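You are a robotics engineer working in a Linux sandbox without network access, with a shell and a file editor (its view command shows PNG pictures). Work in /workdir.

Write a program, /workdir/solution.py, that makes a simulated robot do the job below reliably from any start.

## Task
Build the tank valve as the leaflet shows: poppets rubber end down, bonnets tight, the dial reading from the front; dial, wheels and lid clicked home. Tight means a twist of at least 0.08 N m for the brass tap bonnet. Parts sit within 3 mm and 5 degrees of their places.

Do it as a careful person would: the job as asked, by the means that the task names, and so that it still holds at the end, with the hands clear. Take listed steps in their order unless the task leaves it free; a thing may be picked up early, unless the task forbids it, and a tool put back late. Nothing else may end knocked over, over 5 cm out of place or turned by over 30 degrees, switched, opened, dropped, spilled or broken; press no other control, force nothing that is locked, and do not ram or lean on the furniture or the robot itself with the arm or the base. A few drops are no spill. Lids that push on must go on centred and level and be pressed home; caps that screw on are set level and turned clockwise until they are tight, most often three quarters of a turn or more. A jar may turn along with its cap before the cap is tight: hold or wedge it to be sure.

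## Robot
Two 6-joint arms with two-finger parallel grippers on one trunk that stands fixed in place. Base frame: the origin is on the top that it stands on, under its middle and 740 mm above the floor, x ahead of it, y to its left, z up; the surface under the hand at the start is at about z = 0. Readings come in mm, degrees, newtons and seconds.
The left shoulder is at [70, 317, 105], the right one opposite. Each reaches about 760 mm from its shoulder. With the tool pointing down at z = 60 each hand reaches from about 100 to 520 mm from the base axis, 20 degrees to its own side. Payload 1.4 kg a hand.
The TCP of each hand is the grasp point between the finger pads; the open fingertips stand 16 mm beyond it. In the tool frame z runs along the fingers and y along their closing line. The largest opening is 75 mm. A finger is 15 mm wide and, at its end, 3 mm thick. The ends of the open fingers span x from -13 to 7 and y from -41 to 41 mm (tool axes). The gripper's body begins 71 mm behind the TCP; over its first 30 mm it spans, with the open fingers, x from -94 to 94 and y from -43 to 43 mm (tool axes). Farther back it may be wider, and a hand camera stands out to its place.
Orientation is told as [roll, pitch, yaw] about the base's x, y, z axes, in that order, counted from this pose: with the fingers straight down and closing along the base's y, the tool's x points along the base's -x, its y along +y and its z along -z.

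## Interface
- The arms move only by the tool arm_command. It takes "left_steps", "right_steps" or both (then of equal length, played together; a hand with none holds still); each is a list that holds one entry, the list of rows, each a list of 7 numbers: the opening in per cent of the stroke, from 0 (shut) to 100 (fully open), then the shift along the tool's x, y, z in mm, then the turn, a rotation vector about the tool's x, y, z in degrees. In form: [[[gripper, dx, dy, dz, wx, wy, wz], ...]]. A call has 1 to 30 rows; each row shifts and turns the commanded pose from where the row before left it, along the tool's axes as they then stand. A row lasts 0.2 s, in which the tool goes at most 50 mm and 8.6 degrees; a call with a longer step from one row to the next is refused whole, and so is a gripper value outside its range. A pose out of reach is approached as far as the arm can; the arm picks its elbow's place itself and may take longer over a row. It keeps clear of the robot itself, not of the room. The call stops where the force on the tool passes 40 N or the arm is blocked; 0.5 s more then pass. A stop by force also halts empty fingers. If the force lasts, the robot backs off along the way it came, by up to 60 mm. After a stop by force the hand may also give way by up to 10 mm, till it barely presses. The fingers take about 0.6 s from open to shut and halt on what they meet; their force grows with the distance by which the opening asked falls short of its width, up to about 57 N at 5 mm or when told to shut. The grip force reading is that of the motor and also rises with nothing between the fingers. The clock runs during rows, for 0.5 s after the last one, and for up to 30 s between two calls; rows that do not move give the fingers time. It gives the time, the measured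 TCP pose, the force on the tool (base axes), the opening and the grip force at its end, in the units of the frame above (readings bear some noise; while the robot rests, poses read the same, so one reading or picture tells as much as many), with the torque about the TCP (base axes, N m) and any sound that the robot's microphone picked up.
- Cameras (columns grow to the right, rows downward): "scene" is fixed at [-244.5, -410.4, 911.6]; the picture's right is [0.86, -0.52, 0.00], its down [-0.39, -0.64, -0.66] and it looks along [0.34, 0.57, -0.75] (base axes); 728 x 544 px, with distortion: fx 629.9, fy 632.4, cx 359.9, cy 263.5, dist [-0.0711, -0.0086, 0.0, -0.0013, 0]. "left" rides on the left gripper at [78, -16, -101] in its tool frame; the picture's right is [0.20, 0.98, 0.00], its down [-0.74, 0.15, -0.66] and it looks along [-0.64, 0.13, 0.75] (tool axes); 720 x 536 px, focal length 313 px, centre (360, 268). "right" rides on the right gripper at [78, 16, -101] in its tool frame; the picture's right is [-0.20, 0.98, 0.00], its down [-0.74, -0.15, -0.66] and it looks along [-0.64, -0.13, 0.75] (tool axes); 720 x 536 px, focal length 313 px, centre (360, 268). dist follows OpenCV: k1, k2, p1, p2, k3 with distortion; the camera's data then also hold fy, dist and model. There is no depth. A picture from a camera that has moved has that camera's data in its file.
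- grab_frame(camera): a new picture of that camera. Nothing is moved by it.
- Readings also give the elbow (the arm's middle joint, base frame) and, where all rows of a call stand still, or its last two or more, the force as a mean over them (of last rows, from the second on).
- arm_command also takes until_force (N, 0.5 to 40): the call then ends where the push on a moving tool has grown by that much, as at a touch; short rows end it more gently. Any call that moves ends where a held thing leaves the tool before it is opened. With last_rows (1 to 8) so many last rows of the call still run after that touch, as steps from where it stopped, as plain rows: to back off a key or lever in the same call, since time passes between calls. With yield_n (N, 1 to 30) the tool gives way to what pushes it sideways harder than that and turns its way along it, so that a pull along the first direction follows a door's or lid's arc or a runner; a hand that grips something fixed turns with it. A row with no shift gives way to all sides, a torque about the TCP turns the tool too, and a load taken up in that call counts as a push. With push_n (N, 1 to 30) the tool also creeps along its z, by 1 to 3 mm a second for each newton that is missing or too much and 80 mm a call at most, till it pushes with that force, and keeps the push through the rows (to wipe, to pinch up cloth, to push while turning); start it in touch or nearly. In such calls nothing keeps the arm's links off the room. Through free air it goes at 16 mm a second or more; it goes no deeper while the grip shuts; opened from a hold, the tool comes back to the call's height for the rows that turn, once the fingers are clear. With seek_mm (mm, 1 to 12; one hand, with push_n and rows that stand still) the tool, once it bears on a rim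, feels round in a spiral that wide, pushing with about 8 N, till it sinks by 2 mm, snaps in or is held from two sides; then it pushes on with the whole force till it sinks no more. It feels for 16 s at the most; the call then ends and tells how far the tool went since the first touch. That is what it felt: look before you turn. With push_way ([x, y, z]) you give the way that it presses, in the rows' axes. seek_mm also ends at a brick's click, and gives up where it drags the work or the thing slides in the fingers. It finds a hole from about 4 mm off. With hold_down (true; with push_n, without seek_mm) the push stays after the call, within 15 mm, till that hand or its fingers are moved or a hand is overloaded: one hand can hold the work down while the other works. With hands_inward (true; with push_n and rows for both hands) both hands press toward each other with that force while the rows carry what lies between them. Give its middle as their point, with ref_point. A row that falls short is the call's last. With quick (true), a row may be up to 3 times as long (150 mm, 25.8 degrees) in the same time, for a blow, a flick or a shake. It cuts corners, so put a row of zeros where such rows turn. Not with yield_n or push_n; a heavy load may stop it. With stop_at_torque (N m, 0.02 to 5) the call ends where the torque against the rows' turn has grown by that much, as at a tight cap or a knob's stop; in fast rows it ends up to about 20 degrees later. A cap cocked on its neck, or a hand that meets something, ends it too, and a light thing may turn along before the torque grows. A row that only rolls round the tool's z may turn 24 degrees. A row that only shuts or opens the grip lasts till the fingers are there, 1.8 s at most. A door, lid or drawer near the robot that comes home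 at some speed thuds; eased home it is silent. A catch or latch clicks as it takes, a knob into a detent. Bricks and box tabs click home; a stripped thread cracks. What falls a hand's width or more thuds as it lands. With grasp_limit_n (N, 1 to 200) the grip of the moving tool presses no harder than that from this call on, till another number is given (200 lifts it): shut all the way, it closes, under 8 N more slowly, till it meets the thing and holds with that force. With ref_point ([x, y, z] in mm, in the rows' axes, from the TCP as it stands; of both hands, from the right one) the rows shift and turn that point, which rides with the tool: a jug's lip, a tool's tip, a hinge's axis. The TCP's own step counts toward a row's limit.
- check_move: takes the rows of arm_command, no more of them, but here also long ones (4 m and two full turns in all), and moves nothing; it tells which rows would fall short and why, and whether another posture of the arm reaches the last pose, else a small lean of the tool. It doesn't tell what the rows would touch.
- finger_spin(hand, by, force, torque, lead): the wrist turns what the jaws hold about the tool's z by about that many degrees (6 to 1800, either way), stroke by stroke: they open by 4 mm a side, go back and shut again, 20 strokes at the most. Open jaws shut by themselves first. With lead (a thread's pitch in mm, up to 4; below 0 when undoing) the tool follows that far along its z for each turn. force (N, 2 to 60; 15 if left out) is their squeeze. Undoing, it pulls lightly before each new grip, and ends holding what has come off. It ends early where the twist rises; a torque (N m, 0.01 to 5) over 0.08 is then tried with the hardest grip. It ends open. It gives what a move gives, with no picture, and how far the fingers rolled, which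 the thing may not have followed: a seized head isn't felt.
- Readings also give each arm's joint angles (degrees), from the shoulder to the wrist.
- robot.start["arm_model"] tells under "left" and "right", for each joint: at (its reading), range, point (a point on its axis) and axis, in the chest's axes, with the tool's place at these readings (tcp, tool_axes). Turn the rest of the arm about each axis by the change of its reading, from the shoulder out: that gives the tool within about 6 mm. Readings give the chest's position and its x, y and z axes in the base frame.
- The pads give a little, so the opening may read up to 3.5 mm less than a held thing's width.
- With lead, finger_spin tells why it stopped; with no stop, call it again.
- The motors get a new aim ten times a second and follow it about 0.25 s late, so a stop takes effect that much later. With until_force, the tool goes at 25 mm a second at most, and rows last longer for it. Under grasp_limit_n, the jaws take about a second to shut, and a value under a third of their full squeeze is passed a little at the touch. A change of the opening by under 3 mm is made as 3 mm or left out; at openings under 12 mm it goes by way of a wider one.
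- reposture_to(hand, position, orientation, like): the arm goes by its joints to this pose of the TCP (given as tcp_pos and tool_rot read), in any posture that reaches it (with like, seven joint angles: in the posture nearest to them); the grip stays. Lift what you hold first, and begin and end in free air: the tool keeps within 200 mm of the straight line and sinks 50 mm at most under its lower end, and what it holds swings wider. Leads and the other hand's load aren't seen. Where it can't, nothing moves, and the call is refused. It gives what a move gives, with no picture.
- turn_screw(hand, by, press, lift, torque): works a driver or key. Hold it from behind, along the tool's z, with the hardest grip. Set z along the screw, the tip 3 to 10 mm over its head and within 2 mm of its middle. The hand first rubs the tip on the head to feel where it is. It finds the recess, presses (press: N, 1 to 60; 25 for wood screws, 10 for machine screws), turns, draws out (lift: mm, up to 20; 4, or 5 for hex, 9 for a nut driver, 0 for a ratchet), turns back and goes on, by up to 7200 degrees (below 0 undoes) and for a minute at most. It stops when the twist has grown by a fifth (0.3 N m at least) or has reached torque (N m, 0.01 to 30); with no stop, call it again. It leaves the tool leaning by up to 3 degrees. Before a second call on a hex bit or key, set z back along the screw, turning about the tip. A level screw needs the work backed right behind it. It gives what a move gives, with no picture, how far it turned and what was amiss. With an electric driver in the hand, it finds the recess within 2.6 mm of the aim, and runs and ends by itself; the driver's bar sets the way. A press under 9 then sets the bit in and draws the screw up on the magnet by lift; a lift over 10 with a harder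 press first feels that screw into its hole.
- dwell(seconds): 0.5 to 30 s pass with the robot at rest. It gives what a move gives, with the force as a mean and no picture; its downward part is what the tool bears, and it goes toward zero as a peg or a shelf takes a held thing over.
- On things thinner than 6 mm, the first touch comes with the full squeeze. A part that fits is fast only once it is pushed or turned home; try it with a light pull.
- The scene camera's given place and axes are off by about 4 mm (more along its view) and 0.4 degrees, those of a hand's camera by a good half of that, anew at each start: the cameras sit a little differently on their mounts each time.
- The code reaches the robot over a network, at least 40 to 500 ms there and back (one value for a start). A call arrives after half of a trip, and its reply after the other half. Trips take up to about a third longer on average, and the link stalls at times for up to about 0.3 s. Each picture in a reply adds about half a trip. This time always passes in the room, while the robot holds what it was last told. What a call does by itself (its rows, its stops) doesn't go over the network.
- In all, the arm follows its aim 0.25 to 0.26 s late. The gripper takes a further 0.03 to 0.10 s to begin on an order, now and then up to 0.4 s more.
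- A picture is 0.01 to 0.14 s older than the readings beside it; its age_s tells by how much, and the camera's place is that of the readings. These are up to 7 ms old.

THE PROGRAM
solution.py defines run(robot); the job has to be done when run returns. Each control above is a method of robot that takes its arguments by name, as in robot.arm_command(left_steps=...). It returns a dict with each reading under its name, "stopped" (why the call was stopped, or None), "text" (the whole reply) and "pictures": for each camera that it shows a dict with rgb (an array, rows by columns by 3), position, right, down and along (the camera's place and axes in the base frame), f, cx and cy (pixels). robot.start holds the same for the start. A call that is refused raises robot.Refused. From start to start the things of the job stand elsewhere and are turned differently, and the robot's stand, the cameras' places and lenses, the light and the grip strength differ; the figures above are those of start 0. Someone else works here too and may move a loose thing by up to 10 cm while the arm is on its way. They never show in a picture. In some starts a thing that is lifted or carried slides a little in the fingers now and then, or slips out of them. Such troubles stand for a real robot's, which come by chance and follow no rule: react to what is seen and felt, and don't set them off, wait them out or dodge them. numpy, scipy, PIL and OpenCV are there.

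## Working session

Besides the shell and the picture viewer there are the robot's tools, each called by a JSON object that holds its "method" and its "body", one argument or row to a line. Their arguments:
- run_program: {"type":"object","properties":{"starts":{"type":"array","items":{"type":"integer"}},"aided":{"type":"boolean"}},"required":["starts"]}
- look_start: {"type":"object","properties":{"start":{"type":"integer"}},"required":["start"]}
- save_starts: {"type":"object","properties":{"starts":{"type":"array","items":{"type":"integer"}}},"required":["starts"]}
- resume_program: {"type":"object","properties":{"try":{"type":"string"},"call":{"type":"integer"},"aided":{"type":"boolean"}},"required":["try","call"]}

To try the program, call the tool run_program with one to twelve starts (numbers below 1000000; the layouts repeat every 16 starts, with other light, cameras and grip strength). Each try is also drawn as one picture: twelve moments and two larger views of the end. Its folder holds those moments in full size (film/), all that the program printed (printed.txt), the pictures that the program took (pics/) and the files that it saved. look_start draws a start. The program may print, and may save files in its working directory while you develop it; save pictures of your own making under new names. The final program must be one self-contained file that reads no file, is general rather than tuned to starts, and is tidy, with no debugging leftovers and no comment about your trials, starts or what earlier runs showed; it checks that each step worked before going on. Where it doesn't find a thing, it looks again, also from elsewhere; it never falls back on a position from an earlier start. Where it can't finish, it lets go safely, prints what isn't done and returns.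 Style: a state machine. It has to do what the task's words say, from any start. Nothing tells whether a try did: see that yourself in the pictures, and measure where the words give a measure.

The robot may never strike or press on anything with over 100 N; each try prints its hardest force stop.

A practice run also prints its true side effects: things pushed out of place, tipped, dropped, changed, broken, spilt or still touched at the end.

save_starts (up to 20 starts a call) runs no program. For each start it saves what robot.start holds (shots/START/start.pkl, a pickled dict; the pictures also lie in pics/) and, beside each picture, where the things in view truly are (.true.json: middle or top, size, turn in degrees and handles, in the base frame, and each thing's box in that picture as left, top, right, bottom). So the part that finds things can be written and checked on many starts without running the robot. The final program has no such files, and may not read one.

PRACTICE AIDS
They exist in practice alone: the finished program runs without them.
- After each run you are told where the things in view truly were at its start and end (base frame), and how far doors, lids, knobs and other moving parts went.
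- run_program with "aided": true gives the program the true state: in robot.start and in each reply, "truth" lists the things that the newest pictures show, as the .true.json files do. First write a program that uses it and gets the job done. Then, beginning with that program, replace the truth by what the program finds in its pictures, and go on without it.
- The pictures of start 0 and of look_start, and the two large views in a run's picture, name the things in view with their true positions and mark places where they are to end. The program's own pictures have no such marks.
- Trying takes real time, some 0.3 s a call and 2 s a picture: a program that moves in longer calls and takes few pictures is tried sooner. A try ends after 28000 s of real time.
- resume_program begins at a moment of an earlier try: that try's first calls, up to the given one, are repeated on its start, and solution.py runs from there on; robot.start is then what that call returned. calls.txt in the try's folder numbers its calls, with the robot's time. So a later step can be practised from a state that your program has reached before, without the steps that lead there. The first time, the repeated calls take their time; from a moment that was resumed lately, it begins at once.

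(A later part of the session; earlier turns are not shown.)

View /workdir/v/a.png

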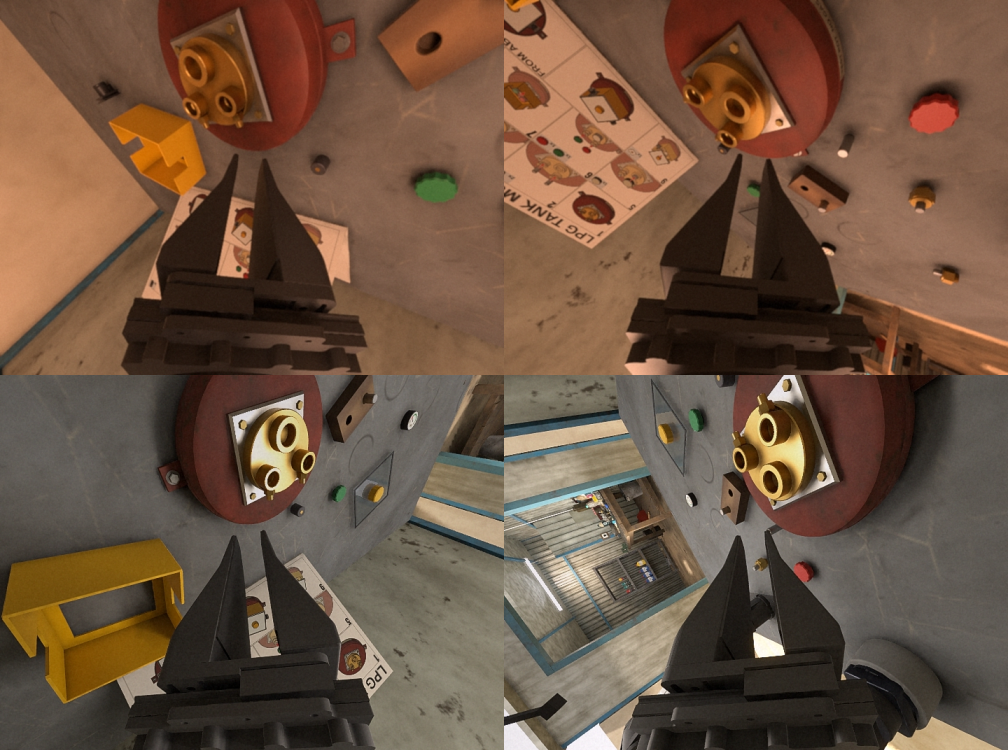

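```bash
cd /workdir; cat src/c_robot.py src/f_arm.py
```

```text
# --------------------------------------------------------------------------------------
# The robot's build. side is +1 for the right arm and -1 for the left one. Joint angles are
# rows of six; most functions take many rows at once.
# --------------------------------------------------------------------------------------

JOINT_LOW = np.array([-148.0, -88, 17, -88, 2, -118])
JOINT_HIGH = np.array([173.0, 118, 175, 88, 178, 118])
BENT_ELBOW = 40.0       # the straighter the elbow is than this, the more its friction reads as a force
HOME = np.array([0.0, 25, 73, 82, 90, 0])
UPPER_ARM, FOREARM, FOREARM_RISE, WRIST_LINK = 264.0, 245.0, 60.0, 74.0
SHOULDER = np.array([20.0, 0.0, 105.0])
WRIST_TO_TOOL = pose(rotation=rot_y(90)) @ pose((44.0, 0.0, 166.3))
STROKE = 75.0

# Sections of a finger: z in the tool's frame, x of its back edge, and its thickness.
FINGER = np.array([(16, -7, 3), (-12, -28, 8), (-35, -52, 17), (-55, -75, 25.5), (-71, -92, 26)])
FINGER_FRONT = 6.5
# The edges of the right hand's shut fingers that its camera sees: outer outline, inner back edge.
FINGER_EDGES = {
    -1: ([(6.28, -2.64, 13.12), (6.31, -6.54, -11.27), (6.37, -22.6, -50.12), (5.44, -23.43, -68.53)],
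         [(-6.78, 0.66, 14.82), (-50.16, -2.11, -33.59)]),
    1: ([(5.59, 3.99, 12.46), (6.43, 8.01, -13.4), (6.26, 25.44, -54.92), (6.3, 25.35, -62.9)],
        [(1.79, -0.97, 11.15), (-65.59, 3.54, -44.4)])}


def hinges(axis, angles):
    """Poses that turn about one of the axes."""
    angles = np.radians(angles)
    frames = np.tile(np.eye(4), (len(angles), 1, 1))
    i, j = (axis + 1) % 3, (axis + 2) % 3
    frames[:, i, i] = frames[:, j, j] = np.cos(angles)
    frames[:, j, i] = np.sin(angles)
    frames[:, i, j] = -frames[:, j, i]
    return frames


def foot(side):
    return pose((60.0, -300.0 * side, 0.0))


def links(side, joints):
    """The poses of upper arm, forearm, wrist link, roll motor and tool."""
    q = np.atleast_2d(joints).T
    upper = foot(side) @ hinges(2, side * q[0]) @ pose(SHOULDER) @ hinges(1, q[1])
    fore = upper @ pose((0, 0, UPPER_ARM)) @ hinges(1, q[2] - 90)
    wrist = fore @ pose((FOREARM, 0, FOREARM_RISE)) @ hinges(1, q[3])
    motor = wrist @ pose((WRIST_LINK, 0, 0)) @ hinges(2, side * (90 - q[4]))
    return upper, fore, wrist, motor, motor @ hinges(0, side * q[5]) @ WRIST_TO_TOOL


def solve_joints(side, tools):
    """The joint angles that give the tool's poses; NaN where the arm is too short."""
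    wrist = inverse(foot(side)) @ np.reshape(tools, (-1, 4, 4)) @ inverse(WRIST_TO_TOOL)
    swing = np.degrees(np.arctan2(wrist[:, 1, 3], wrist[:, 0, 3]))
    m = pose(-SHOULDER) @ hinges(2, -swing) @ wrist
    pitch = np.arctan2(-m[:, 2, 0], m[:, 0, 0])
    out, up = m[:, 0, 3] - WRIST_LINK * np.cos(pitch), m[:, 2, 3] + WRIST_LINK * np.sin(pitch)
    span, lower = np.hypot(out, up), math.hypot(FOREARM, FOREARM_RISE)
    with np.errstate(invalid="ignore"):
        lean = np.arctan2(out, up) - np.arccos((UPPER_ARM ** 2 + span ** 2 - lower ** 2)
                                               / (2 * UPPER_ARM * span))
        bend = math.atan2(FOREARM_RISE, FOREARM) + np.arccos(
            (span ** 2 - UPPER_ARM ** 2 - lower ** 2) / (2 * UPPER_ARM * lower))
    sway, roll = np.arcsin(np.clip(m[:, 1, 0], -1, 1)), np.arctan2(-m[:, 1, 2], m[:, 1, 1])
    return np.c_[side * swing, np.degrees(np.c_[lean, bend, pitch + np.pi / 2 - lean - bend,
                                                np.pi / 2 - side * sway, side * roll])]


def sag(joints):
    """By how much the joints give under the arm's weight, beyond what their motors tell."""
    q = np.radians(np.atleast_2d(joints).T)
    pitch, none = q[1] + q[2] + q[3] - np.pi / 2, np.zeros_like(q[0])
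    return np.c_[none, 0.3 * np.sin(q[1]), none, 0.56 * np.cos(pitch),
                 0.53 * np.sin(pitch) * np.cos(q[4]), none]


def joint_room(joints):
    """How far the joints are from their nearest limit."""
    return np.nan_to_num(np.minimum(joints - JOINT_LOW, JOINT_HIGH - joints).min(axis=-1), nan=-90)


def camera_mount(side):
    along, right = unit([-0.6435, -0.1325 * side, 0.754]), np.array([-0.2035 * side, 0.979, 0])
    right = unit(right - along * (along @ right))
    return pose((78, 16 * side, -101), np.c_[right, np.cross(along, right), along])


def finger_edges(side, width):
    lines = [(np.array(line) + (0, sign * width / 2, 0)) * (1, side, 1)
             for sign, pair in FINGER_EDGES.items() for line in pair]
    legs = [line[i:i + 2] for line in lines for i in range(len(line) - 1)]
    return Shape([box(-1, 1, -1, 1, -21, -20, drawn="")], legs)


@functools.lru_cache(maxsize=None)
def gripper_shape(width):
    """What the gripper hides from its camera."""
    solids = [box(-92, 12, -66, 66, -101, -71)]
    for sign in (-1, 1):
        cuts = [rectangle(back, FINGER_FRONT, sign * width / 2, sign * (width / 2 + thickness), z)
                for z, back, thickness in FINGER]
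        solids += [Solid(*pair) for pair in zip(cuts, cuts[1:])]
    return Shape(solids)


@functools.lru_cache(maxsize=None)
def gripper_balls(side, width):
    """Balls (x, y, z, radius) that fill the gripper, in the tool's frame."""
    balls = []
    for z in (14.5, 8, 1, -7, -15, -25, -37, -52, -66):
        back, thickness = (np.interp(-z, -FINGER[:, 0], FINGER[:, k]) for k in (1, 2))
        radius = thickness / 2
        count = math.ceil((FINGER_FRONT - back - thickness) / max(5, 1.3 * radius)) + 1
        balls += [(x, sign * (width / 2 + radius), z, radius) for sign in (-1, 1)
                  for x in np.linspace(back + radius, FINGER_FRONT - radius, count)]
    balls += [(-87, y, -60, 7) for y in np.linspace(-43, 43, 7)]
    balls += [(x, y, -86, 16) for x in (-78, -55, -30, -6) for y in (-30, 0, 30)]
    balls += [(-44, 0, z, 33) for z in (-115, -145, -170)]
    balls += [(x, 0.2 * x * side, -109, 6) for x in (0, 15, 30, 45, 60)]
    cube = [(x, y, z) for x in (-6, 6) for y in (-6, 6) for z in (-18, -6)]
    balls += [(*point, 8) for point in carry(camera_mount(side), cube)]
    return np.array(balls, float)


LINK_BALLS = [np.array(balls, float) for balls in (
    [(0, 0, z, 45) for z in range(0, 265, 53)],
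    [(x, 0, FOREARM_RISE, 38) for x in range(20, 246, 45)],
    [(35, 0, 0, 36), (WRIST_LINK, 0, 68, 42)],
    [(0, 0, 0, 36)])]


def place_balls(frames, balls):
    """The balls carried by each of the frames: an array of frames by balls by four."""
    centres = balls[:, :3] @ frames[:, :3, :3].transpose(0, 2, 1) + frames[:, None, :3, 3]
    return np.concatenate([centres, np.broadcast_to(balls[:, 3:], centres.shape[:2] + (1,))], axis=2)


# --------------------------------------------------------------------------------------
# One arm: its calls to the robot, and the errors of its readings.
# --------------------------------------------------------------------------------------

class Setback(Exception):
    """A step did not go as planned."""


@dataclass
class Load:
    thing: Thing
    grip: Grip
    pose: np.ndarray    # in the tool's frame
    taken: np.ndarray   # the same when it was taken
    width: float        # what the opening read then

    @property
    def pinch(self):
        return pose((0, 0, FINGERTIP - self.grip.bite))

    @property
    def slide(self):
        """How far it has shifted and turned at the pinch since it was taken."""
        step = to_step(inverse(self.pinch) @ self.pose @ inverse(self.taken) @ self.pinch)
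        return norm(step[:3]), norm(step[3:])


class Arm:
    """Poses are true ones unless they are called readings. joints are what the motors tell."""

    def __init__(self, robot, name):
        self.robot, self.name = robot, name
        self.side = 1 if name == "right" else -1
        self.clicked = False    # whether something was heard to click home, and not to pop out again
        self.note(robot.start)
        self.opening = STROKE
        self.offsets, self.mount, self.stand = np.zeros(6), camera_mount(self.side), np.eye(4)
        self.sightings = []     # of the valve: joints, the camera in the valve's frame, weights
        self.tcp_seen = None    # in the camera's frame
        self.load = None

    def note(self, reply):
        rotation = Rotation.from_euler("xyz", reply[self.name + "_tool_rot"], degrees=True)
        self.reading = pose(reply[self.name + "_tcp_pos"], rotation.as_matrix() @ DOWNWARD)
        self.joints = np.delete(np.array(reply[self.name + "_joint angles"], float), 2)
        finer = solve_joints(self.side, self.reading)[0]
        if np.abs(finer - self.joints).max() < 1:
            self.joints = finer
        self.width = float(reply[self.name + "_grip_width"])
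        self.force = np.array(reply[self.name + "_contact_force"], float)
        for sound in re.findall(r"\b(snap|click|pop)s?\b", reply.get("text", "").partition("heard")[2]):
            self.clicked = sound != "pop"

    def frames(self, joints):
        joints = joints + self.offsets
        return [self.stand @ frame for frame in links(self.side, joints + sag(joints))]

    def joints_for(self, tools):
        joints = solve_joints(self.side, inverse(self.stand) @ np.asarray(tools))
        return joints - sag(joints) - self.offsets

    @property
    def tool(self):
        return self.frames(self.joints)[-1][0]

    @property
    def camera(self):
        return self.tool @ self.mount

    @property
    def slipped(self):
        return self.width < self.load.width - max(2.0, 0.2 * self.load.width)

    def look(self):
        view = View(self.robot.grab_frame(camera=self.name)["pictures"][self.name])
        view.camera, view.joints = self.camera, self.joints
        if self.load:
            self.load.thing.pose = self.tool @ self.load.pose
        view.hand = [(gripper_shape(round(self.width)), inverse(self.mount), 1.5)]
        return view

    # Calibration ----------------------------------------------------------------------

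    def find_fingers(self):
        """See where the camera sits on the hand, from the outline of the open fingers."""
        view, nominal = self.look(), camera_mount(self.side)
        view.camera, view.hand = nominal, []
        shape = finger_edges(self.side, self.width)
        depths = [pose(nominal[:3, 2] * depth) for depth in range(-9, 10, 2)]
        (_, start), = search_shape(view, shape, depths, level_shifts(6, 0.6) @ nominal[:3, :3].T, 1)
        fit = fit_shape(shape, start, [view], [5, 5, 5, .1, .1, .1], (4, 3, 2, 1.5))
        if fit.quality > 0.55:
            self.tcp_seen = carry(inverse(nominal), fit.pose[:3, 3])
        return self.tcp_seen is not None

    def assume(self, errors, tilt):
        """Take on errors of the joints' zeros, the camera's mount and the foot. The foot's shift
        is told by the error that it leaves at the home pose, where the readings are about true."""
        self.offsets, self.mount = errors[:6], camera_mount(self.side) @ from_step(errors[6:12])
        self.stand = pose(rotation=turn(np.r_[tilt + errors[15:17], 0]))
        home = links(self.side, HOME)[-1][0, :3, 3] + errors[12:15]
        self.stand = shifted(self.stand, home - self.frames(HOME)[-1][0, :3, 3])

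    def misses(self, valve):
        """What the arm's errors leave unexplained of all that its camera saw, in spreads."""
        found = [] if self.tcp_seen is None else (inverse(self.mount)[:3, 3] - self.tcp_seen) / 0.25
        if not self.sightings:
            return found
        joints, seen, weights = map(np.array, zip(*self.sightings))
        off = seen @ np.linalg.inv(self.frames(joints)[-1] @ self.mount) @ valve
        steps = np.c_[off[:, :3, 3], Rotation.from_matrix(off[:, :3, :3]).as_rotvec(degrees=True)]
        return np.r_[found, np.einsum("nij,nj->ni", weights, steps).ravel()]

    # Moves ----------------------------------------------------------------------------

    def send(self, readings, **options):
        """Command the poses, one a row. Returns why the robot stopped early, if it did."""
        rows = [[100 * self.opening / STROKE] + to_step(inverse(before) @ after).round(3).tolist()
                for before, after in zip([self.reading] + readings, readings)]
        for part in np.array_split(rows, math.ceil(len(rows) / 30)):
            reply = self.robot.arm_command(**{self.name + "_steps": [part.tolist()]}, **options)
            self.note(reply)
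            if reply["stopped"]:
                break
        if self.load and self.slipped:
            raise Setback(f"the {self.load.thing.kind.name} has slipped out of the fingers")
        return reply["stopped"]

    def follow(self, waypoints):
        """Go through rows of joint angles, evenly in between, and ease in and out."""
        path = joint_path([self.joints, *waypoints], 1.0)
        tools = links(self.side, path)[-1]
        turns = np.einsum("nij,nij->n", tools[1:, :3, :3], tools[:-1, :3, :3])
        effort = np.max([np.linalg.norm(np.diff(tools[:, :3, 3], axis=0), axis=1) / 40,
                         np.degrees(np.arccos(np.clip((turns - 1) / 2, -1, 1))) / 7.5,
                         np.abs(np.diff(path[:, :3], axis=0)).max(axis=1) / 5], axis=0)
        effort = np.r_[0, np.cumsum(effort + 1e-6)] * (1.6 if self.load else 1.0)
        paces = np.r_[0.25, 0.5, 0.75, np.ones(max(0, math.ceil(effort[-1] - 3.6))), 0.8, 0.6, 0.4, 0.2, 0.1]
        marks = np.cumsum(paces) / paces.sum() * effort[-1]
        rows = np.stack([np.interp(marks, effort, column) for column in path.T], axis=1)
        return self.send(list(links(self.side, rows)[-1]))

    def reaches(self, tool):
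        return joint_room(self.joints_for(tool))[0] > 0

    def glide(self, tool, pace=15.0, **options):
        """Go straight to a pose, by so many mm a row."""
        if not self.reaches(tool):
            raise Setback(f"the {self.name} arm cannot reach that pose")
        step = to_step(inverse(self.reading) @ links(self.side, self.joints_for(tool))[-1][0])
        count = max(1, math.ceil(max(norm(step[:3]) / pace, norm(step[3:]) / 5)))
        return self.send([self.reading @ from_step(step * k / count) for k in range(1, count + 1)],
                         **options)

    def settle(self, tool, point, within, tries=5):
        """Correct the hand's pose until a point of it is where it would be with the tool at that pose."""
        for _ in range(tries):
            if norm((carry(tool, point) - carry(self.tool, point)) * (1, 1, 0.3)) < within:
                break
            self.glide(tool)

    def short_of(self, tool):
        """How far the fingertips are from where they would be with the tool at a pose."""
        return norm(carry(tool, UP * FINGERTIP) - carry(self.tool, UP * FINGERTIP))

    def lower(self):
        """Go straight down until the hand bears on something, as far as the arm reaches."""
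        while self.reaches(raised(self.tool, -20)) and self.tool[2, 3] > 0:
            height = self.tool[2, 3]
            if self.glide(raised(self.tool, -20), 4, until_force=8) or self.tool[2, 3] > height - 5:
                break

    def rise(self, height, pace=8.0):
        """Go up, as far as the arm reaches."""
        while height > 3 and not self.reaches(withdrawn(self.tool, height)):
            height -= 3
        if height > 3:
            self.glide(withdrawn(self.tool, height), pace)

    def set_fingers(self, opening, **options):
        self.opening = float(np.clip(opening, 0, STROKE))
        return self.send([self.reading] * 3, **options)

    def pause(self):
        """Wait until the arm has stopped swaying."""
        for _ in range(8):
            before = self.reading
            self.note(self.robot.dwell(seconds=0.5))
            if norm((self.reading - before)[:3, 3]) < 0.7:
                break

    def relax(self):
        """Give way to the force on the hand, so that it does not spring when it lets go."""
        for _ in range(3):
            if norm(self.force) > 6:
                self.glide(shifted(self.tool, self.force / 3), 3)

    def press(self, force):
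        """Press straight down, harder and harder up to a force, until there is a click."""
        for push in force * np.array([0.45, 0.75, 1.0]):
            if not self.clicked:
                self.glide(raised(self.tool, -6 - 0.8 * push), 2.5, until_force=push)
                self.relax()

    def seek(self, width):
        """Feel round under the held part for the hole that it has missed."""
        self.send([self.reading] * 3, push_n=9, seek_mm=width, push_way=(-self.tool[2, :3]).round(3).tolist())
        self.relax()

    def swing(self, axis, angle, pitch=0.0, torque=None, pace=7.5):
        """Turn the hand about the z of a frame, by so many degrees a row, along a thread with a pitch.
        Returns whether the twist rose to the torque."""
        angles = np.linspace(0, angle, math.ceil(abs(angle) / pace + 0.01) + 1)[1:]
        hand = inverse(axis) @ self.tool
        joints = self.joints_for([axis @ flat(0, 0, pitch * yaw / 360, yaw) @ hand for yaw in angles])
        if joint_room(joints).min() <= 0:
            raise Setback(f"the {self.name} arm cannot turn that far")
        stopped = self.send(list(links(self.side, joints)[-1]), **({"stop_at_torque": torque} if torque else {}))
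        if stopped and "torque" not in stopped:
            raise Setback(f"the {self.name} hand was stopped as it turned ({stopped})")
        return bool(stopped)


class Calibration:
    """The errors of both arms and the valve's place, as all sights of the valve show them."""

    ARM_SPREAD = [1.5, 1.5, 1.5, 4, 3, 4, 2, 2, 4, .3, .3, .3, 1.5, 1.5, 1.5, .25, .25]
    SPREAD = np.array([12, 12, 1.5, 1, 1.2] + 2 * ARM_SPREAD)      # valve, tilt, arms

    def __init__(self, arms, valve):
        self.arms, self.valve, self.first_pose = arms, valve, valve.pose
        self.errors = np.zeros(len(self.SPREAD))

    def misses(self, errors):
        self.valve.pose = self.first_pose @ flat(errors[0], errors[1], 0, errors[2])
        for arm, own in zip(self.arms, errors[5:].reshape(2, -1)):
            arm.assume(own, errors[3:5])
        return np.concatenate([errors / self.SPREAD] + [arm.misses(self.valve.pose) for arm in self.arms])

    def add(self, arm, view, fit):
        spread = np.linalg.inv(fit.information + 1e-4 * np.eye(6)) + np.diag([.2] * 3 + [.01] * 3)
        arm.sightings.append((view.joints, inverse(fit.pose) @ view.camera,
                              np.linalg.cholesky(np.linalg.inv(spread)).T))
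        self.errors = least_squares(self.misses, self.errors, loss="soft_l1", f_scale=2.0,
                                    x_scale=self.SPREAD, ftol=1e-3).x
        self.misses(self.errors)


def joint_path(waypoints, spacing):
    """Rows of joint angles along straight legs, at most a spacing apart."""
    legs = [np.linspace(a, b, math.ceil(np.abs(b - a).max() / spacing) + 1)[1:]
            for a, b in zip(waypoints, waypoints[1:])]
    return np.vstack([waypoints[0], *legs, waypoints[-1]])
```

```bash
cd /workdir; cat src/g_bench.py src/i_plan.py
```

```text
# --------------------------------------------------------------------------------------
# What stands on the bench, and ways for the arms that keep clear of it.
# --------------------------------------------------------------------------------------

PARKED = np.array([0.0, -20, 58, 80, 90, 0])
LOOKOUT = np.array([25.0, -15, 90, 85, 90, 0])      # high over the bench, with the camera turned down to it
TALLEST_PART, SMALL_PART = 80.0, 45.0
BENCH_LOW, BENCH_HIGH = (-380.0, -770.0), (440.0, 680.0)    # from the valve; walls are behind and to the right
FAR = 60.0      # gaps wider than this are not told apart


def ball_gaps(balls, others):
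    """For each row of balls, the least gap to the others (one set, or a set for each row)."""
    spans = np.linalg.norm(balls[:, :, None, :3] - others[..., None, :, :3], axis=-1)
    return (spans - balls[:, :, None, 3] - others[..., None, :, 3]).min(axis=(1, 2))


class Bench:
    def __init__(self, arms):
        self.arms = arms
        self.things = [Thing(STAND, np.eye(4), seated=True)]
        self.valve = None
        self.ground = []        # places where things have stood
        self.dice = np.random.default_rng(0)

    def find(self, kind, seated=False):
        return [thing for thing in self.things if thing.kind is kind and thing.seated == seated]

    def missing(self):
        return [kind for kind, count in LOOSE_THINGS.items()
                if sum(thing.kind is kind for thing in self.things) < count]

    @property
    def unseen_height(self):
        """Up to here things may stand that are not known."""
        return TALLEST_PART if HOUSING in self.missing() else SMALL_PART

    def base(self, step):
        return self.find(step.base, seated=True)[0]

    def within(self, points):
        """Which points lie where loose things can be: on the bench, and not behind the leaflet."""
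        places = carry(inverse(self.valve.pose), points)[..., :2]
        inside = ((places - 10 > BENCH_LOW) & (places + 10 < BENCH_HIGH)).all(axis=-1)
        for leaflet in self.find(LEAFLET, seated=True):
            x, y, _ = np.moveaxis(carry(inverse(leaflet.pose), points), -1, 0)
            inside &= (x < -95) | (np.abs(y) > 205)
        return inside

    def floor(self, points):
        """The height of the bench, or of the known things on it, under each point."""
        places = np.reshape(points, (-1, 3)) * (1, 1, 0)
        heights = np.zeros(len(places))
        for thing in self.things:
            if thing.kind not in (STAND, LEAFLET) and (thing.seated or thing.kind is BLOCK):
                local, shape = inverse(thing.pose), thing.kind.shape
                near = np.flatnonzero(np.linalg.norm((places - thing.middle)[:, :2], axis=1) < shape.radius)
                for solid in shape.solids:
                    shares = solid.crossing(carry(local, places[near]), carry(local, thing.middle + UP * 1e5), 0.0)
                    heights[near] = np.maximum(heights[near], shares * 1e5)
        return heights.reshape(np.shape(points)[:-1])

    def carries(self, support, thing):
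        """Whether a thing lies on the valve or the block, or against it."""
        gap = support.kind.shape.distance(carry(inverse(support.pose), thing.middle[None]))[0]
        firm = support.kind is BLOCK or support.seated and support.kind is not LEAFLET
        return firm and gap < thing.kind.shape.radius

    def gap(self, point):
        return self.gaps(np.r_[point, 0][None])

    def free_spots(self, thing):
        """Places with room for a thing, within the stretch of bench that things were seen on."""
        anchors = [self.valve.pose[:2, 3]] + [foot(arm.side)[:2, 3] for arm in self.arms]
        outline = ConvexHull(np.array(self.ground + anchors)).equations
        spots = np.array([(x, y, 20.0) for x in range(120, 520, 30) for y in range(-510, 511, 30)])
        spots = spots[(spots[:, :2] @ outline[:, :2].T + outline[:, 2]).max(axis=1) < 0]
        room = np.min([other.kind.shape.distance(carry(inverse(other.pose), spots))
                       for other in self.things if other is not thing], axis=0)
        room -= thing.kind.shape.size[:2].max() / 2
        found = []
        for index in np.argsort(-room):
            if room[index] > 20 and all(norm(spots[index, :2] - spot) > 65 for spot in found):
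                found.append(spots[index, :2])
        return found[:14]

    def gaps(self, balls, skip=()):
        """For each row of balls, the least gap to the things and to the walls."""
        centres, radii = balls[..., :3].reshape(-1, 3), balls[..., 3].ravel()
        gaps = np.full(len(centres), FAR)
        if self.valve:
            x, y, _ = carry(inverse(self.valve.pose), centres).T
            gaps = np.minimum(gaps, np.minimum(BENCH_HIGH[0] - x, y - BENCH_LOW[1]) - radii)
        for thing in self.things:
            if thing in skip:
                continue
            shape, local = thing.kind.shape, carry(inverse(thing.pose), centres)
            near = np.flatnonzero(shape.box_distance(local) - radii < np.minimum(gaps, FAR / 2))
            if len(near):
                gaps[near] = np.minimum(gaps[near], shape.distance(local[near]) - radii[near])
        return gaps.reshape(balls.shape[:-1]).min(axis=-1)

    def room(self, arm, joints, width, skip=(), load=None, alone=False):
        """For each row of joint angles: the arm's gap to things, and its height over the bench.

        alone: reckon with the other arm parked, wherever it is now.
        """
        *body, tools = arm.frames(joints)
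        hand = gripper_balls(arm.side, round(width))
        if load:
            skin, skip = carry(load.pose, load.thing.kind.shape.skin), [load.thing]
            hand = np.vstack([hand, np.c_[skin, np.ones(len(skin))]])
        hand = place_balls(tools, hand)
        body = [place_balls(frames, balls) for frames, balls in zip(body, LINK_BALLS)]
        moving = np.concatenate([hand] + body[1:], axis=1)
        coarse = moving[:, (moving[0, :, 3] > 7) | (np.arange(moving.shape[1]) % 5 == 0)]
        other = next(each for each in self.arms if each is not arm)
        *others, other_tool = other.frames(PARKED if alone else other.joints)
        other_hand = gripper_balls(other.side, round(other.width))
        standing = np.vstack([place_balls(f, balls)[0] for f, balls in zip(others, LINK_BALLS)]
                             + [place_balls(other_tool, other_hand[other_hand[:, 3] > 12][::2])[0]])
        gaps = [self.gaps(moving, skip), ball_gaps(coarse, standing),
                ball_gaps(hand[:, hand[0, :, 3] > 7], body[0])]
        return np.min(gaps, axis=0), (moving[..., 2] - moving[..., 3]).min(axis=1)

    def risen(self, arm, joints, height):
        """Joint angles that lift the tool to a height, leaning outward as far as that takes."""
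        tool = arm.frames(joints)[-1][0]
        if tool[2, 3] >= height:
            return joints
        outward = unit((tool[:3, 3] - foot(arm.side)[:3, 3]) * (1, 1, 0))
        options = arm.joints_for([
            pose(np.r_[tool[:2, 3], height] - outward * pull, turn(np.cross(outward, UP) * lean) @ tool[:3, :3])
            for lean in range(0, 70, 6) for pull in (0, 30, 70)])
        options = options[joint_room(options) > 3]
        return options[np.abs(options - joints).sum(axis=1).argmin()] if len(options) else joints

    def usual_routes(self, arm, goal):
        """Lists of waypoints to a goal: straight, by way of greater heights, and with the arm folded."""
        routes = [[goal]]
        for height in (120, 160, 210, 270):
            first, last = self.risen(arm, arm.joints, height), self.risen(arm, goal, height)
            routes += [[first, goal], [last, goal], [first, last, goal]]
        for share in (0.3, 0.6, 1.0):
            fold = share * np.array([0, 1, 1, 1, 0.5, 0])
            routes.append([first, first + (PARKED - first) * fold, last + (PARKED - last) * fold, last, goal])
        return routes

    def detour(self, start, goal, free):
        """Waypoints round what is in the way, from random trees that grow from both ends till they meet."""
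        trees = [[[start]], [[goal]]]
        lowest, highest = np.min([start, goal, PARKED], axis=0) - 15, np.max([start, goal, PARKED], axis=0) + 15
        for count in range(300):
            target = np.clip(self.dice.uniform(lowest - count / 4, highest + count / 4), JOINT_LOW + 8, JOINT_HIGH - 8)
            for tree in trees[::1 if count % 2 else -1]:
                chain = tree[np.abs([chain[-1] - target for chain in tree]).sum(axis=1).argmin()]
                path = joint_path([chain[-1], target], 2.5)
                clear = np.r_[free(path), False].argmin()
                target = target if clear == len(path) else path[int(0.8 * clear)]
                tree.append(chain + [target])
            if clear == len(path):
                points, route = trees[0][-1] + trees[1][-1][::-1], [start]
                while route[-1] is not goal:
                    route.append(next((point for point in points[:0:-1]
                                       if free(joint_path([route[-1], point], 2.5)).all()), goal))
                return route[1:]
        return [goal]

    def lowered(self, arm, route, cost):
        """A route brought down as far as that pays, so that a part that slips does not fall far."""
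        points = joint_path([arm.joints, *route], 10.0)[1:-1]
        least, indices = cost(points), np.arange(len(points) - 1)
        for (depth, spread), middle in itertools.product(((40, 3), (20, 3), (20, 2), (10, 1)), indices):
            depths = depth * np.maximum(1 - np.abs(indices - middle) / spread, 0)
            tools = shifted(arm.frames(points[:-1])[-1], -np.outer(depths, UP))
            lower = np.vstack([arm.joints_for(tools), points[-1]])
            if joint_room(lower[:-1][depths > 0]).min() > 5 and (price := cost(lower)) < least:
                points, least = lower, price
        return list(points)

    def route(self, arm, goal):
        """Waypoints from where the arm is to the goal, with as much room as is to be had."""
        def room(path):
            gap, height = self.room(arm, path, max(arm.width, arm.opening), load=arm.load)
            return np.minimum(gap * (0.6 if arm.load else 1.0), height - self.unseen_height), height

        def cost(route):
            gap, height = room(joint_path([arm.joints, *route], 2.0))
            costs = height / 15 if arm.load else 20 * np.maximum(1 - height / TALLEST_PART, 0)
            costs += 35 * np.maximum(1 - gap / wanted, 0) ** 2 + 200 * np.maximum(1 - 3 * gap / wanted, 0)
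            return route_length(arm.joints, route) + costs.sum() if gap.min() > least else math.inf

        wanted = 15 if len(arm.sightings) > 2 else 40
        least = min(wanted / 3, room(np.array([arm.joints, goal]))[0].min() - 1.5)
        best = min(self.usual_routes(arm, goal), key=cost)
        if cost(best) == math.inf:
            best = min((self.detour(arm.joints, goal, lambda path: room(path)[0] > least + margin)
                        for margin in (0.2, 0.2, 1.0)), key=cost)
        if cost(best) == math.inf:
            return None
        return self.lowered(arm, best, cost) if arm.load else best

    def travel(self, arm, goal):
        def short_by():
            step = to_step(inverse(arm.tool) @ arm.frames(goal)[-1][0])
            return max(norm(step[:3]), 2 * norm(step[3:]))

        if joint_room(goal) <= 0:
            raise Setback(f"the {arm.name} arm cannot reach that pose")
        if short_by() < 5:
            return
        waypoints = self.route(arm, goal)
        if waypoints is None:
            raise Setback(f"there is no clear way for the {arm.name} arm")
        stopped = arm.follow(waypoints)
        arm.pause()
        if not stopped and 10 < short_by() < 40:
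            stopped = arm.glide(arm.frames(goal)[-1][0], 5, until_force=12)
        if stopped or short_by() > 15:
            raise Setback(f"the {arm.name} arm did not arrive ({stopped})")

    def vantages(self, arm, target, distances, count=1500, room=25.0, alone=False):
        """Rows of joint angles from which the camera looks down on a point, past the fingers."""
        draw = functools.partial(self.dice.uniform, size=count)
        bearing = heading(target - foot(arm.side)[:3, 3])
        tools = (hinges(2, bearing + draw(-30, 30)) @ hinges(1, -draw(-15, 85))
                 @ hinges(0, draw(-40, 40)) @ hinges(2, draw(-115, 115)) @ pose(rotation=DOWNWARD))
        rays = unit(np.c_[draw(-0.15, 0.15), draw(-0.5, -0.38), np.ones(count)])
        spots = carry(arm.mount, rays * draw(*distances)[:, None])
        tools[:, :3, 3] = target - np.einsum("nij,nj->ni", tools[:, :3, :3], spots)
        joints = arm.joints_for(tools)
        steep = unit((tools @ arm.mount)[:, :3, 3] - target)[:, 2] > 0.55
        joints = joints[steep & (joint_room(joints) > 6) & (joints[:, 2] > BENT_ELBOW)][:120]
        if not len(joints):
            return joints
        gap, height = self.room(arm, joints, max(arm.width, arm.opening), alone=alone)
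        return joints[(gap > room) & (height > self.unseen_height + room)]


def route_length(start, waypoints):
    legs = np.abs(np.diff([start, *waypoints], axis=0)) * (1.3, 1.3, 1, 0.7, 0.7, 0.7)
    return float(np.linalg.norm(legs, axis=1).sum())


# --------------------------------------------------------------------------------------
# Choosing the arm and the grip for a part, and a stop on the bench where one grip won't do.
# --------------------------------------------------------------------------------------

LIFT = 45.0         # a part is taken from this far above, and lifted as far
PLAY = 22.0         # by so much the fingers stand wider than a part before they take it
LET_GO = 9.0        # and by so much when they let go of it, or where there is no room for more
HAND_LIFT = 25.0    # an empty hand comes down on a part in its place from this far above
GRAZE = 2.5         # where nothing else will do, a gap may seem short by so much: it is known no better
STOP_COST, NARROW_COST = 15.0, 20.0


@dataclass
class Move:
    arm: Arm
    thing: Thing
    grip: Grip
    start: np.ndarray   # the thing's pose when it is taken, turned so as to suit the grip
    goal: np.ndarray    # and when it is let go
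    final: bool         # whether that is its place on the valve
    cost: float


def cheapest(moves):
    return min((move for move in moves if move and move.cost < np.inf), key=lambda move: move.cost, default=None)


def upright_enough(tools):
    return (tools[:, 2, 2] < -0.29) & (np.abs(tools[:, 2, 1]) < 0.66)


def squeeze_cost(gaps):
    return np.select([gaps > 0.8, gaps > -GRAZE], [12 / np.maximum(gaps, 0.8) ** 1.5, 150 - 60 * gaps], np.inf)


def strain(arm, tools, lift):
    """The cost of holding the tool at each pose and lifting it from there; inf if out of reach."""
    costs = np.full(len(tools), np.inf)
    sound = np.flatnonzero(upright_enough(tools))
    if len(sound):
        tools = tools[sound]
        sight = -tools[:, 2, :3] @ unit((-78, 0, 125))
        out = np.linalg.norm(tools[:, :2, 3] - foot(arm.side)[:2, 3], axis=1)
        costs[sound] = (40 * np.maximum(0.65 - sight, 0) ** 2 + 50 * tools[:, 2, 1] ** 2
                        + (np.maximum(175 - out, 0) / 15) ** 2)
        for height in (0, lift):
            joints = arm.joints_for(withdrawn(tools, height))
            room, stretch = joint_room(joints), np.maximum(BENT_ELBOW - joints[:, 2], 0)
            costs[sound] += np.where(room > 3, (np.maximum(14 - room, 0) / 9) ** 2 + (stretch / 4) ** 2, np.inf)
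    return costs


class Planner:
    def __init__(self, bench):
        self.bench = bench
        self.failed = []    # arms and poses of their tools that came to nothing

    def misgivings(self, arm, tools):
        """The cost of trying again what has come to nothing."""
        times = sum(np.exp(-np.sum(((tools - tool)[..., :3, :] / (0.6, 0.6, 0.6, 40)) ** 2, axis=(-2, -1)))
                    for other, tool in self.failed if other is arm)
        return 6 * times * (1 + times)

    def access(self, arm, poses, grips, play, lift, skip=()):
        """The cost of having a hand at a thing, by the thing's pose and the grip."""
        tools = (poses[:, None] @ np.array([grip.tool for grip in grips])).reshape(-1, 4, 4)
        widths = np.tile(np.minimum([grip.width + play for grip in grips], STROKE), len(poses))
        costs = strain(arm, tools, lift)
        for width in np.unique(widths[np.isfinite(costs)]):
            chosen = np.flatnonzero(np.isfinite(costs) & (widths == width))
            _, first, same = np.unique(tools[chosen].round(2).reshape(-1, 16) + 0.0, axis=0,
                                       return_index=True, return_inverse=True)
            gaps = np.full(len(first), FAR)
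            for height in (0, 0.3 * lift, lift):
                clear = np.flatnonzero(gaps > -GRAZE)
                for some in np.array_split(clear, len(clear) // 400 + 1) if len(clear) else ():
                    joints = arm.joints_for(withdrawn(tools[chosen[first[some]]], height))
                    gaps[some] = np.min([gaps[some], *self.bench.room(arm, joints, width, skip, alone=True)], axis=0)
            costs[chosen] += squeeze_cost(gaps[same.ravel()])
        return (costs + self.misgivings(arm, tools)).reshape(len(poses), -1)

    def picks(self, arm, thing):
        """The costs of taking a thing, by its turn and the grip. The camera should see it from above it."""
        grips, poses = thing.kind.grips, thing.pose @ thing.turns
        costs = self.access(arm, poses, grips, PLAY, LIFT)
        if costs.min() > NARROW_COST:
            costs = np.minimum(costs, self.access(arm, poses, grips, LET_GO, LIFT) + NARROW_COST)
        costs += [grip.cost for grip in grips]
        turns, usable = np.nonzero(costs < np.inf)
        if len(usable):
            tools = poses[turns] @ np.array([grips[index].tool for index in usable])
            eyes = (withdrawn(tools, LIFT) @ arm.mount)[:, :3, 3]
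            sights = np.linspace(thing.middle, eyes, 20, axis=1)[:, 3:]
            gaps = self.bench.gaps(np.concatenate([sights, np.zeros_like(sights[..., :1])], axis=2), [thing])
            costs[turns, usable] += np.interp(gaps, (3, 10), (40, 0))
        return costs

    def opening(self, move):
        """How wide the fingers are to stand before they take the thing."""
        wide, narrow = (self.access(move.arm, move.start[None], [move.grip], play, LIFT) for play in (PLAY, LET_GO))
        return min(move.grip.width + (LET_GO if narrow + NARROW_COST < wide else PLAY), STROKE)

    def drops(self, arm, thing, goals, grips, lift, final):
        """The costs of leaving a thing, by the goal and the grip. A part goes in best under an upright hand."""
        costs = [25 * (1 + grip.spot[2, 2]) if grip.cost < ROUGH else np.inf for grip in grips] if final else 0
        return self.access(arm, goals, grips, LET_GO, lift, [thing]) + costs

    def move_to(self, thing, picks, goals, lift, final):
        """The best move of a thing to one of the goals, if there is any."""
        moves = []
        for arm, costs in zip(self.bench.arms, picks):
            usable = np.flatnonzero(costs.min(axis=0) < np.inf)
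            if len(usable):
                grips, costs = [thing.kind.grips[index] for index in usable], costs[:, usable]
                totals = self.drops(arm, thing, goals, grips, lift, final) + costs.min(axis=0)
                goal, grip = np.unravel_index(totals.argmin(), totals.shape)
                start = thing.pose @ thing.turns[costs[:, grip].argmin()]
                moves.append(Move(arm, thing, grips[grip], start, goals[goal], final,
                                  totals.min() + apart(thing.pose, goals[goal]) / 200))
        return cheapest(moves)

    def stops(self, thing, rests):
        """Poses in which a thing could be put down, and the rest that each of them has."""
        found = [(flat(*spot, 0, yaw) @ rest, index) for spot in self.bench.free_spots(thing)
                 for index, rest in enumerate(rests) for yaw in range(0, 360, 30)]
        stops, ways = np.array([stop for stop, _ in found]).reshape(-1, 4, 4), np.array([way for _, way in found], int)
        skin = thing.kind.shape.skin
        clear = self.bench.gaps(place_balls(stops, np.c_[skin, np.ones(len(skin))]), [thing]) > 15
        return stops[clear], ways[clear]

    def holds(self, kind, stops, ways):
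        """The rough costs of having a hand at a thing on the open bench, by arm, stop and grip."""
        own = np.array([grip.tool for grip in kind.grips])
        costs = np.full((len(self.bench.arms), len(stops), len(own)), np.inf)
        for way in np.unique(ways):
            placed = place_balls(kind.rests[way] @ own, gripper_balls(1, 30))
            low = squeeze_cost((placed[..., 2] - placed[..., 3]).min(axis=1))
            usable = np.flatnonzero(np.isfinite(low) & upright_enough(kind.rests[way] @ own))
            tools = stops[ways == way, None] @ own[usable]
            for each, arm in zip(costs, self.bench.arms):
                strains = strain(arm, tools.reshape(-1, 4, 4), LIFT).reshape(tools.shape[:2])
                each[np.ix_(ways == way, usable)] = low[usable] + strains
        return costs

    def stopover(self, thing, picks, goals, lift):
        """The best move to a free spot on the bench from which the thing gets to a goal, in some more moves."""
        kind, arms = thing.kind, self.bench.arms
        stops, ways = self.stops(thing, kind.rests[:1] if thing.upright else kind.rests)
        if not len(stops):
            return None
        holds = self.holds(kind, stops, ways)
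        takes = holds + [grip.cost for grip in kind.grips]
        last = np.array([self.drops(arm, thing, goals, kind.grips, lift, True).min(axis=0) for arm in arms])
        barred = np.where((ways > 0) & (kind is DIAL), np.inf, 0)
        values = STOP_COST + barred + (takes + last[:, None]).min(axis=(0, 2))
        for _ in range(3):
            onward = (holds + values[:, None]).min(axis=1)
            values = np.minimum(values, STOP_COST + (takes + onward[:, None]).min(axis=(0, 2)))
        totals = (holds + np.min(picks, axis=1)[:, None]).min(axis=(0, 2)) + values
        moves = []
        for index in np.argsort(totals)[:min(30, np.isfinite(totals).sum())]:
            if any(move.cost < totals[index] + 6 for move in moves):
                break
            move = self.move_to(thing, picks, stops[index:index + 1], LIFT, False)
            if move:
                now, thing.pose = thing.pose, stops[index]
                again = np.min([self.picks(arm, thing) for arm in arms], axis=1)
                move.cost += STOP_COST + np.min(again + np.minimum(onward, last + barred[index]))
                thing.pose = now
                moves.append(move)
        return cheapest(moves)

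    def put_down(self, move):
        """The best move that frees a hand of what it holds: to a free spot, or back to where it was."""
        arm, thing = move.arm, move.thing
        stops, ways = self.stops(thing, thing.kind.rests)
        stops, ways = np.vstack([stops, move.start[None]]), np.r_[ways, 1]
        grips = [move.grip, replace(move.grip, spot=inverse(arm.load.pose) @ arm.load.pinch)]
        costs = (self.access(arm, stops, grips, LET_GO, LIFT, [thing]) + (STOP_COST + 10, 0)
                 + (STOP_COST * (ways > 0) + np.linalg.norm(stops[:, :2, 3] - arm.tool[:2, 3], axis=1) / 100)[:, None])
        stop, grip = np.unravel_index(costs.argmin(), costs.shape) if costs.min() < np.inf else (-1, 0)
        return Move(arm, thing, grips[grip], move.start, stops[stop], False, 0.0)

    def landing(self, move):
        """The tool's pose that sets the held thing down: as level as the hand has room for, if it has slid."""
        arm, held, planned = move.arm, move.arm.load.pose, inverse(move.grip.tool)
        lowest = move.thing.kind.lowest
        for share in (1.0, 0.75, 0.5, 0.25, 0.0):
            tool = move.goal @ inverse(planned @ from_step(share * to_step(inverse(planned) @ held)))
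            tool = raised(tool, lowest(move.goal) - lowest(tool @ held))
            joints = arm.joints_for([tool, withdrawn(tool, LIFT)])
            if joint_room(joints).min() > 2 and np.min(self.bench.room(arm, joints, arm.width, [move.thing])) > 0:
                return tool
        tool = move.goal @ move.grip.tool
        return raised(tool, max(0.0, lowest(move.goal) - lowest(tool @ held)))

    def handle(self, thing, seat, grips, play, sweeps):
        """The best move that has a hand at a part in its place, and turns it by one of the sweeps."""
        moves = []
        for arm, sweep in itertools.product(self.bench.arms, sweeps):
            poses = np.array([seat @ flat(0, 0, 0, yaw) for yaw in np.linspace(0, sweep, round(abs(sweep) / 15) + 1)])
            costs = self.access(arm, poses, grips, play, HAND_LIFT, [thing]).max(axis=0)
            costs += [4 * grip.cost for grip in grips]
            moves.append(Move(arm, thing, grips[costs.argmin()], seat, seat @ flat(0, 0, 0, sweep), True,
                              costs.min() + 10 * sweeps.index(sweep)))
        return cheapest(moves)

    def rescue(self, step, later_steps):
        """A move that brings a part for a later step out of a place where this step would shut it in."""
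        placed = Thing(step.kind, step.seat(self.bench.base(step).pose, step.home), True)
        for later in later_steps:
            for thing in self.bench.find(later.kind):
                picks = [self.picks(arm, thing) for arm in self.bench.arms]
                self.bench.things.append(placed)
                shut_in = np.min([self.picks(arm, thing) for arm in self.bench.arms]) > np.min(picks) + ROUGH
                self.bench.things.pop()
                move = shut_in and self.stopover(thing, picks, later.goals(placed.pose), later.lift)
                if move:
                    return move
        return None

    def plan(self, step, things):
        """The best next move for a step, with one of the things that would do for it."""
        goals = step.goals(self.bench.base(step).pose)
        picks = {thing: [self.picks(arm, thing) for arm in self.bench.arms] for thing in things}
        direct = cheapest(self.move_to(thing, picks[thing], goals, step.lift, True)
                          for thing in things if thing.upright or thing.kind is not DIAL)
        if direct and direct.cost < 25:
            return direct
        return cheapest([direct] + [self.stopover(thing, picks[thing], goals, step.lift) for thing in things])
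```

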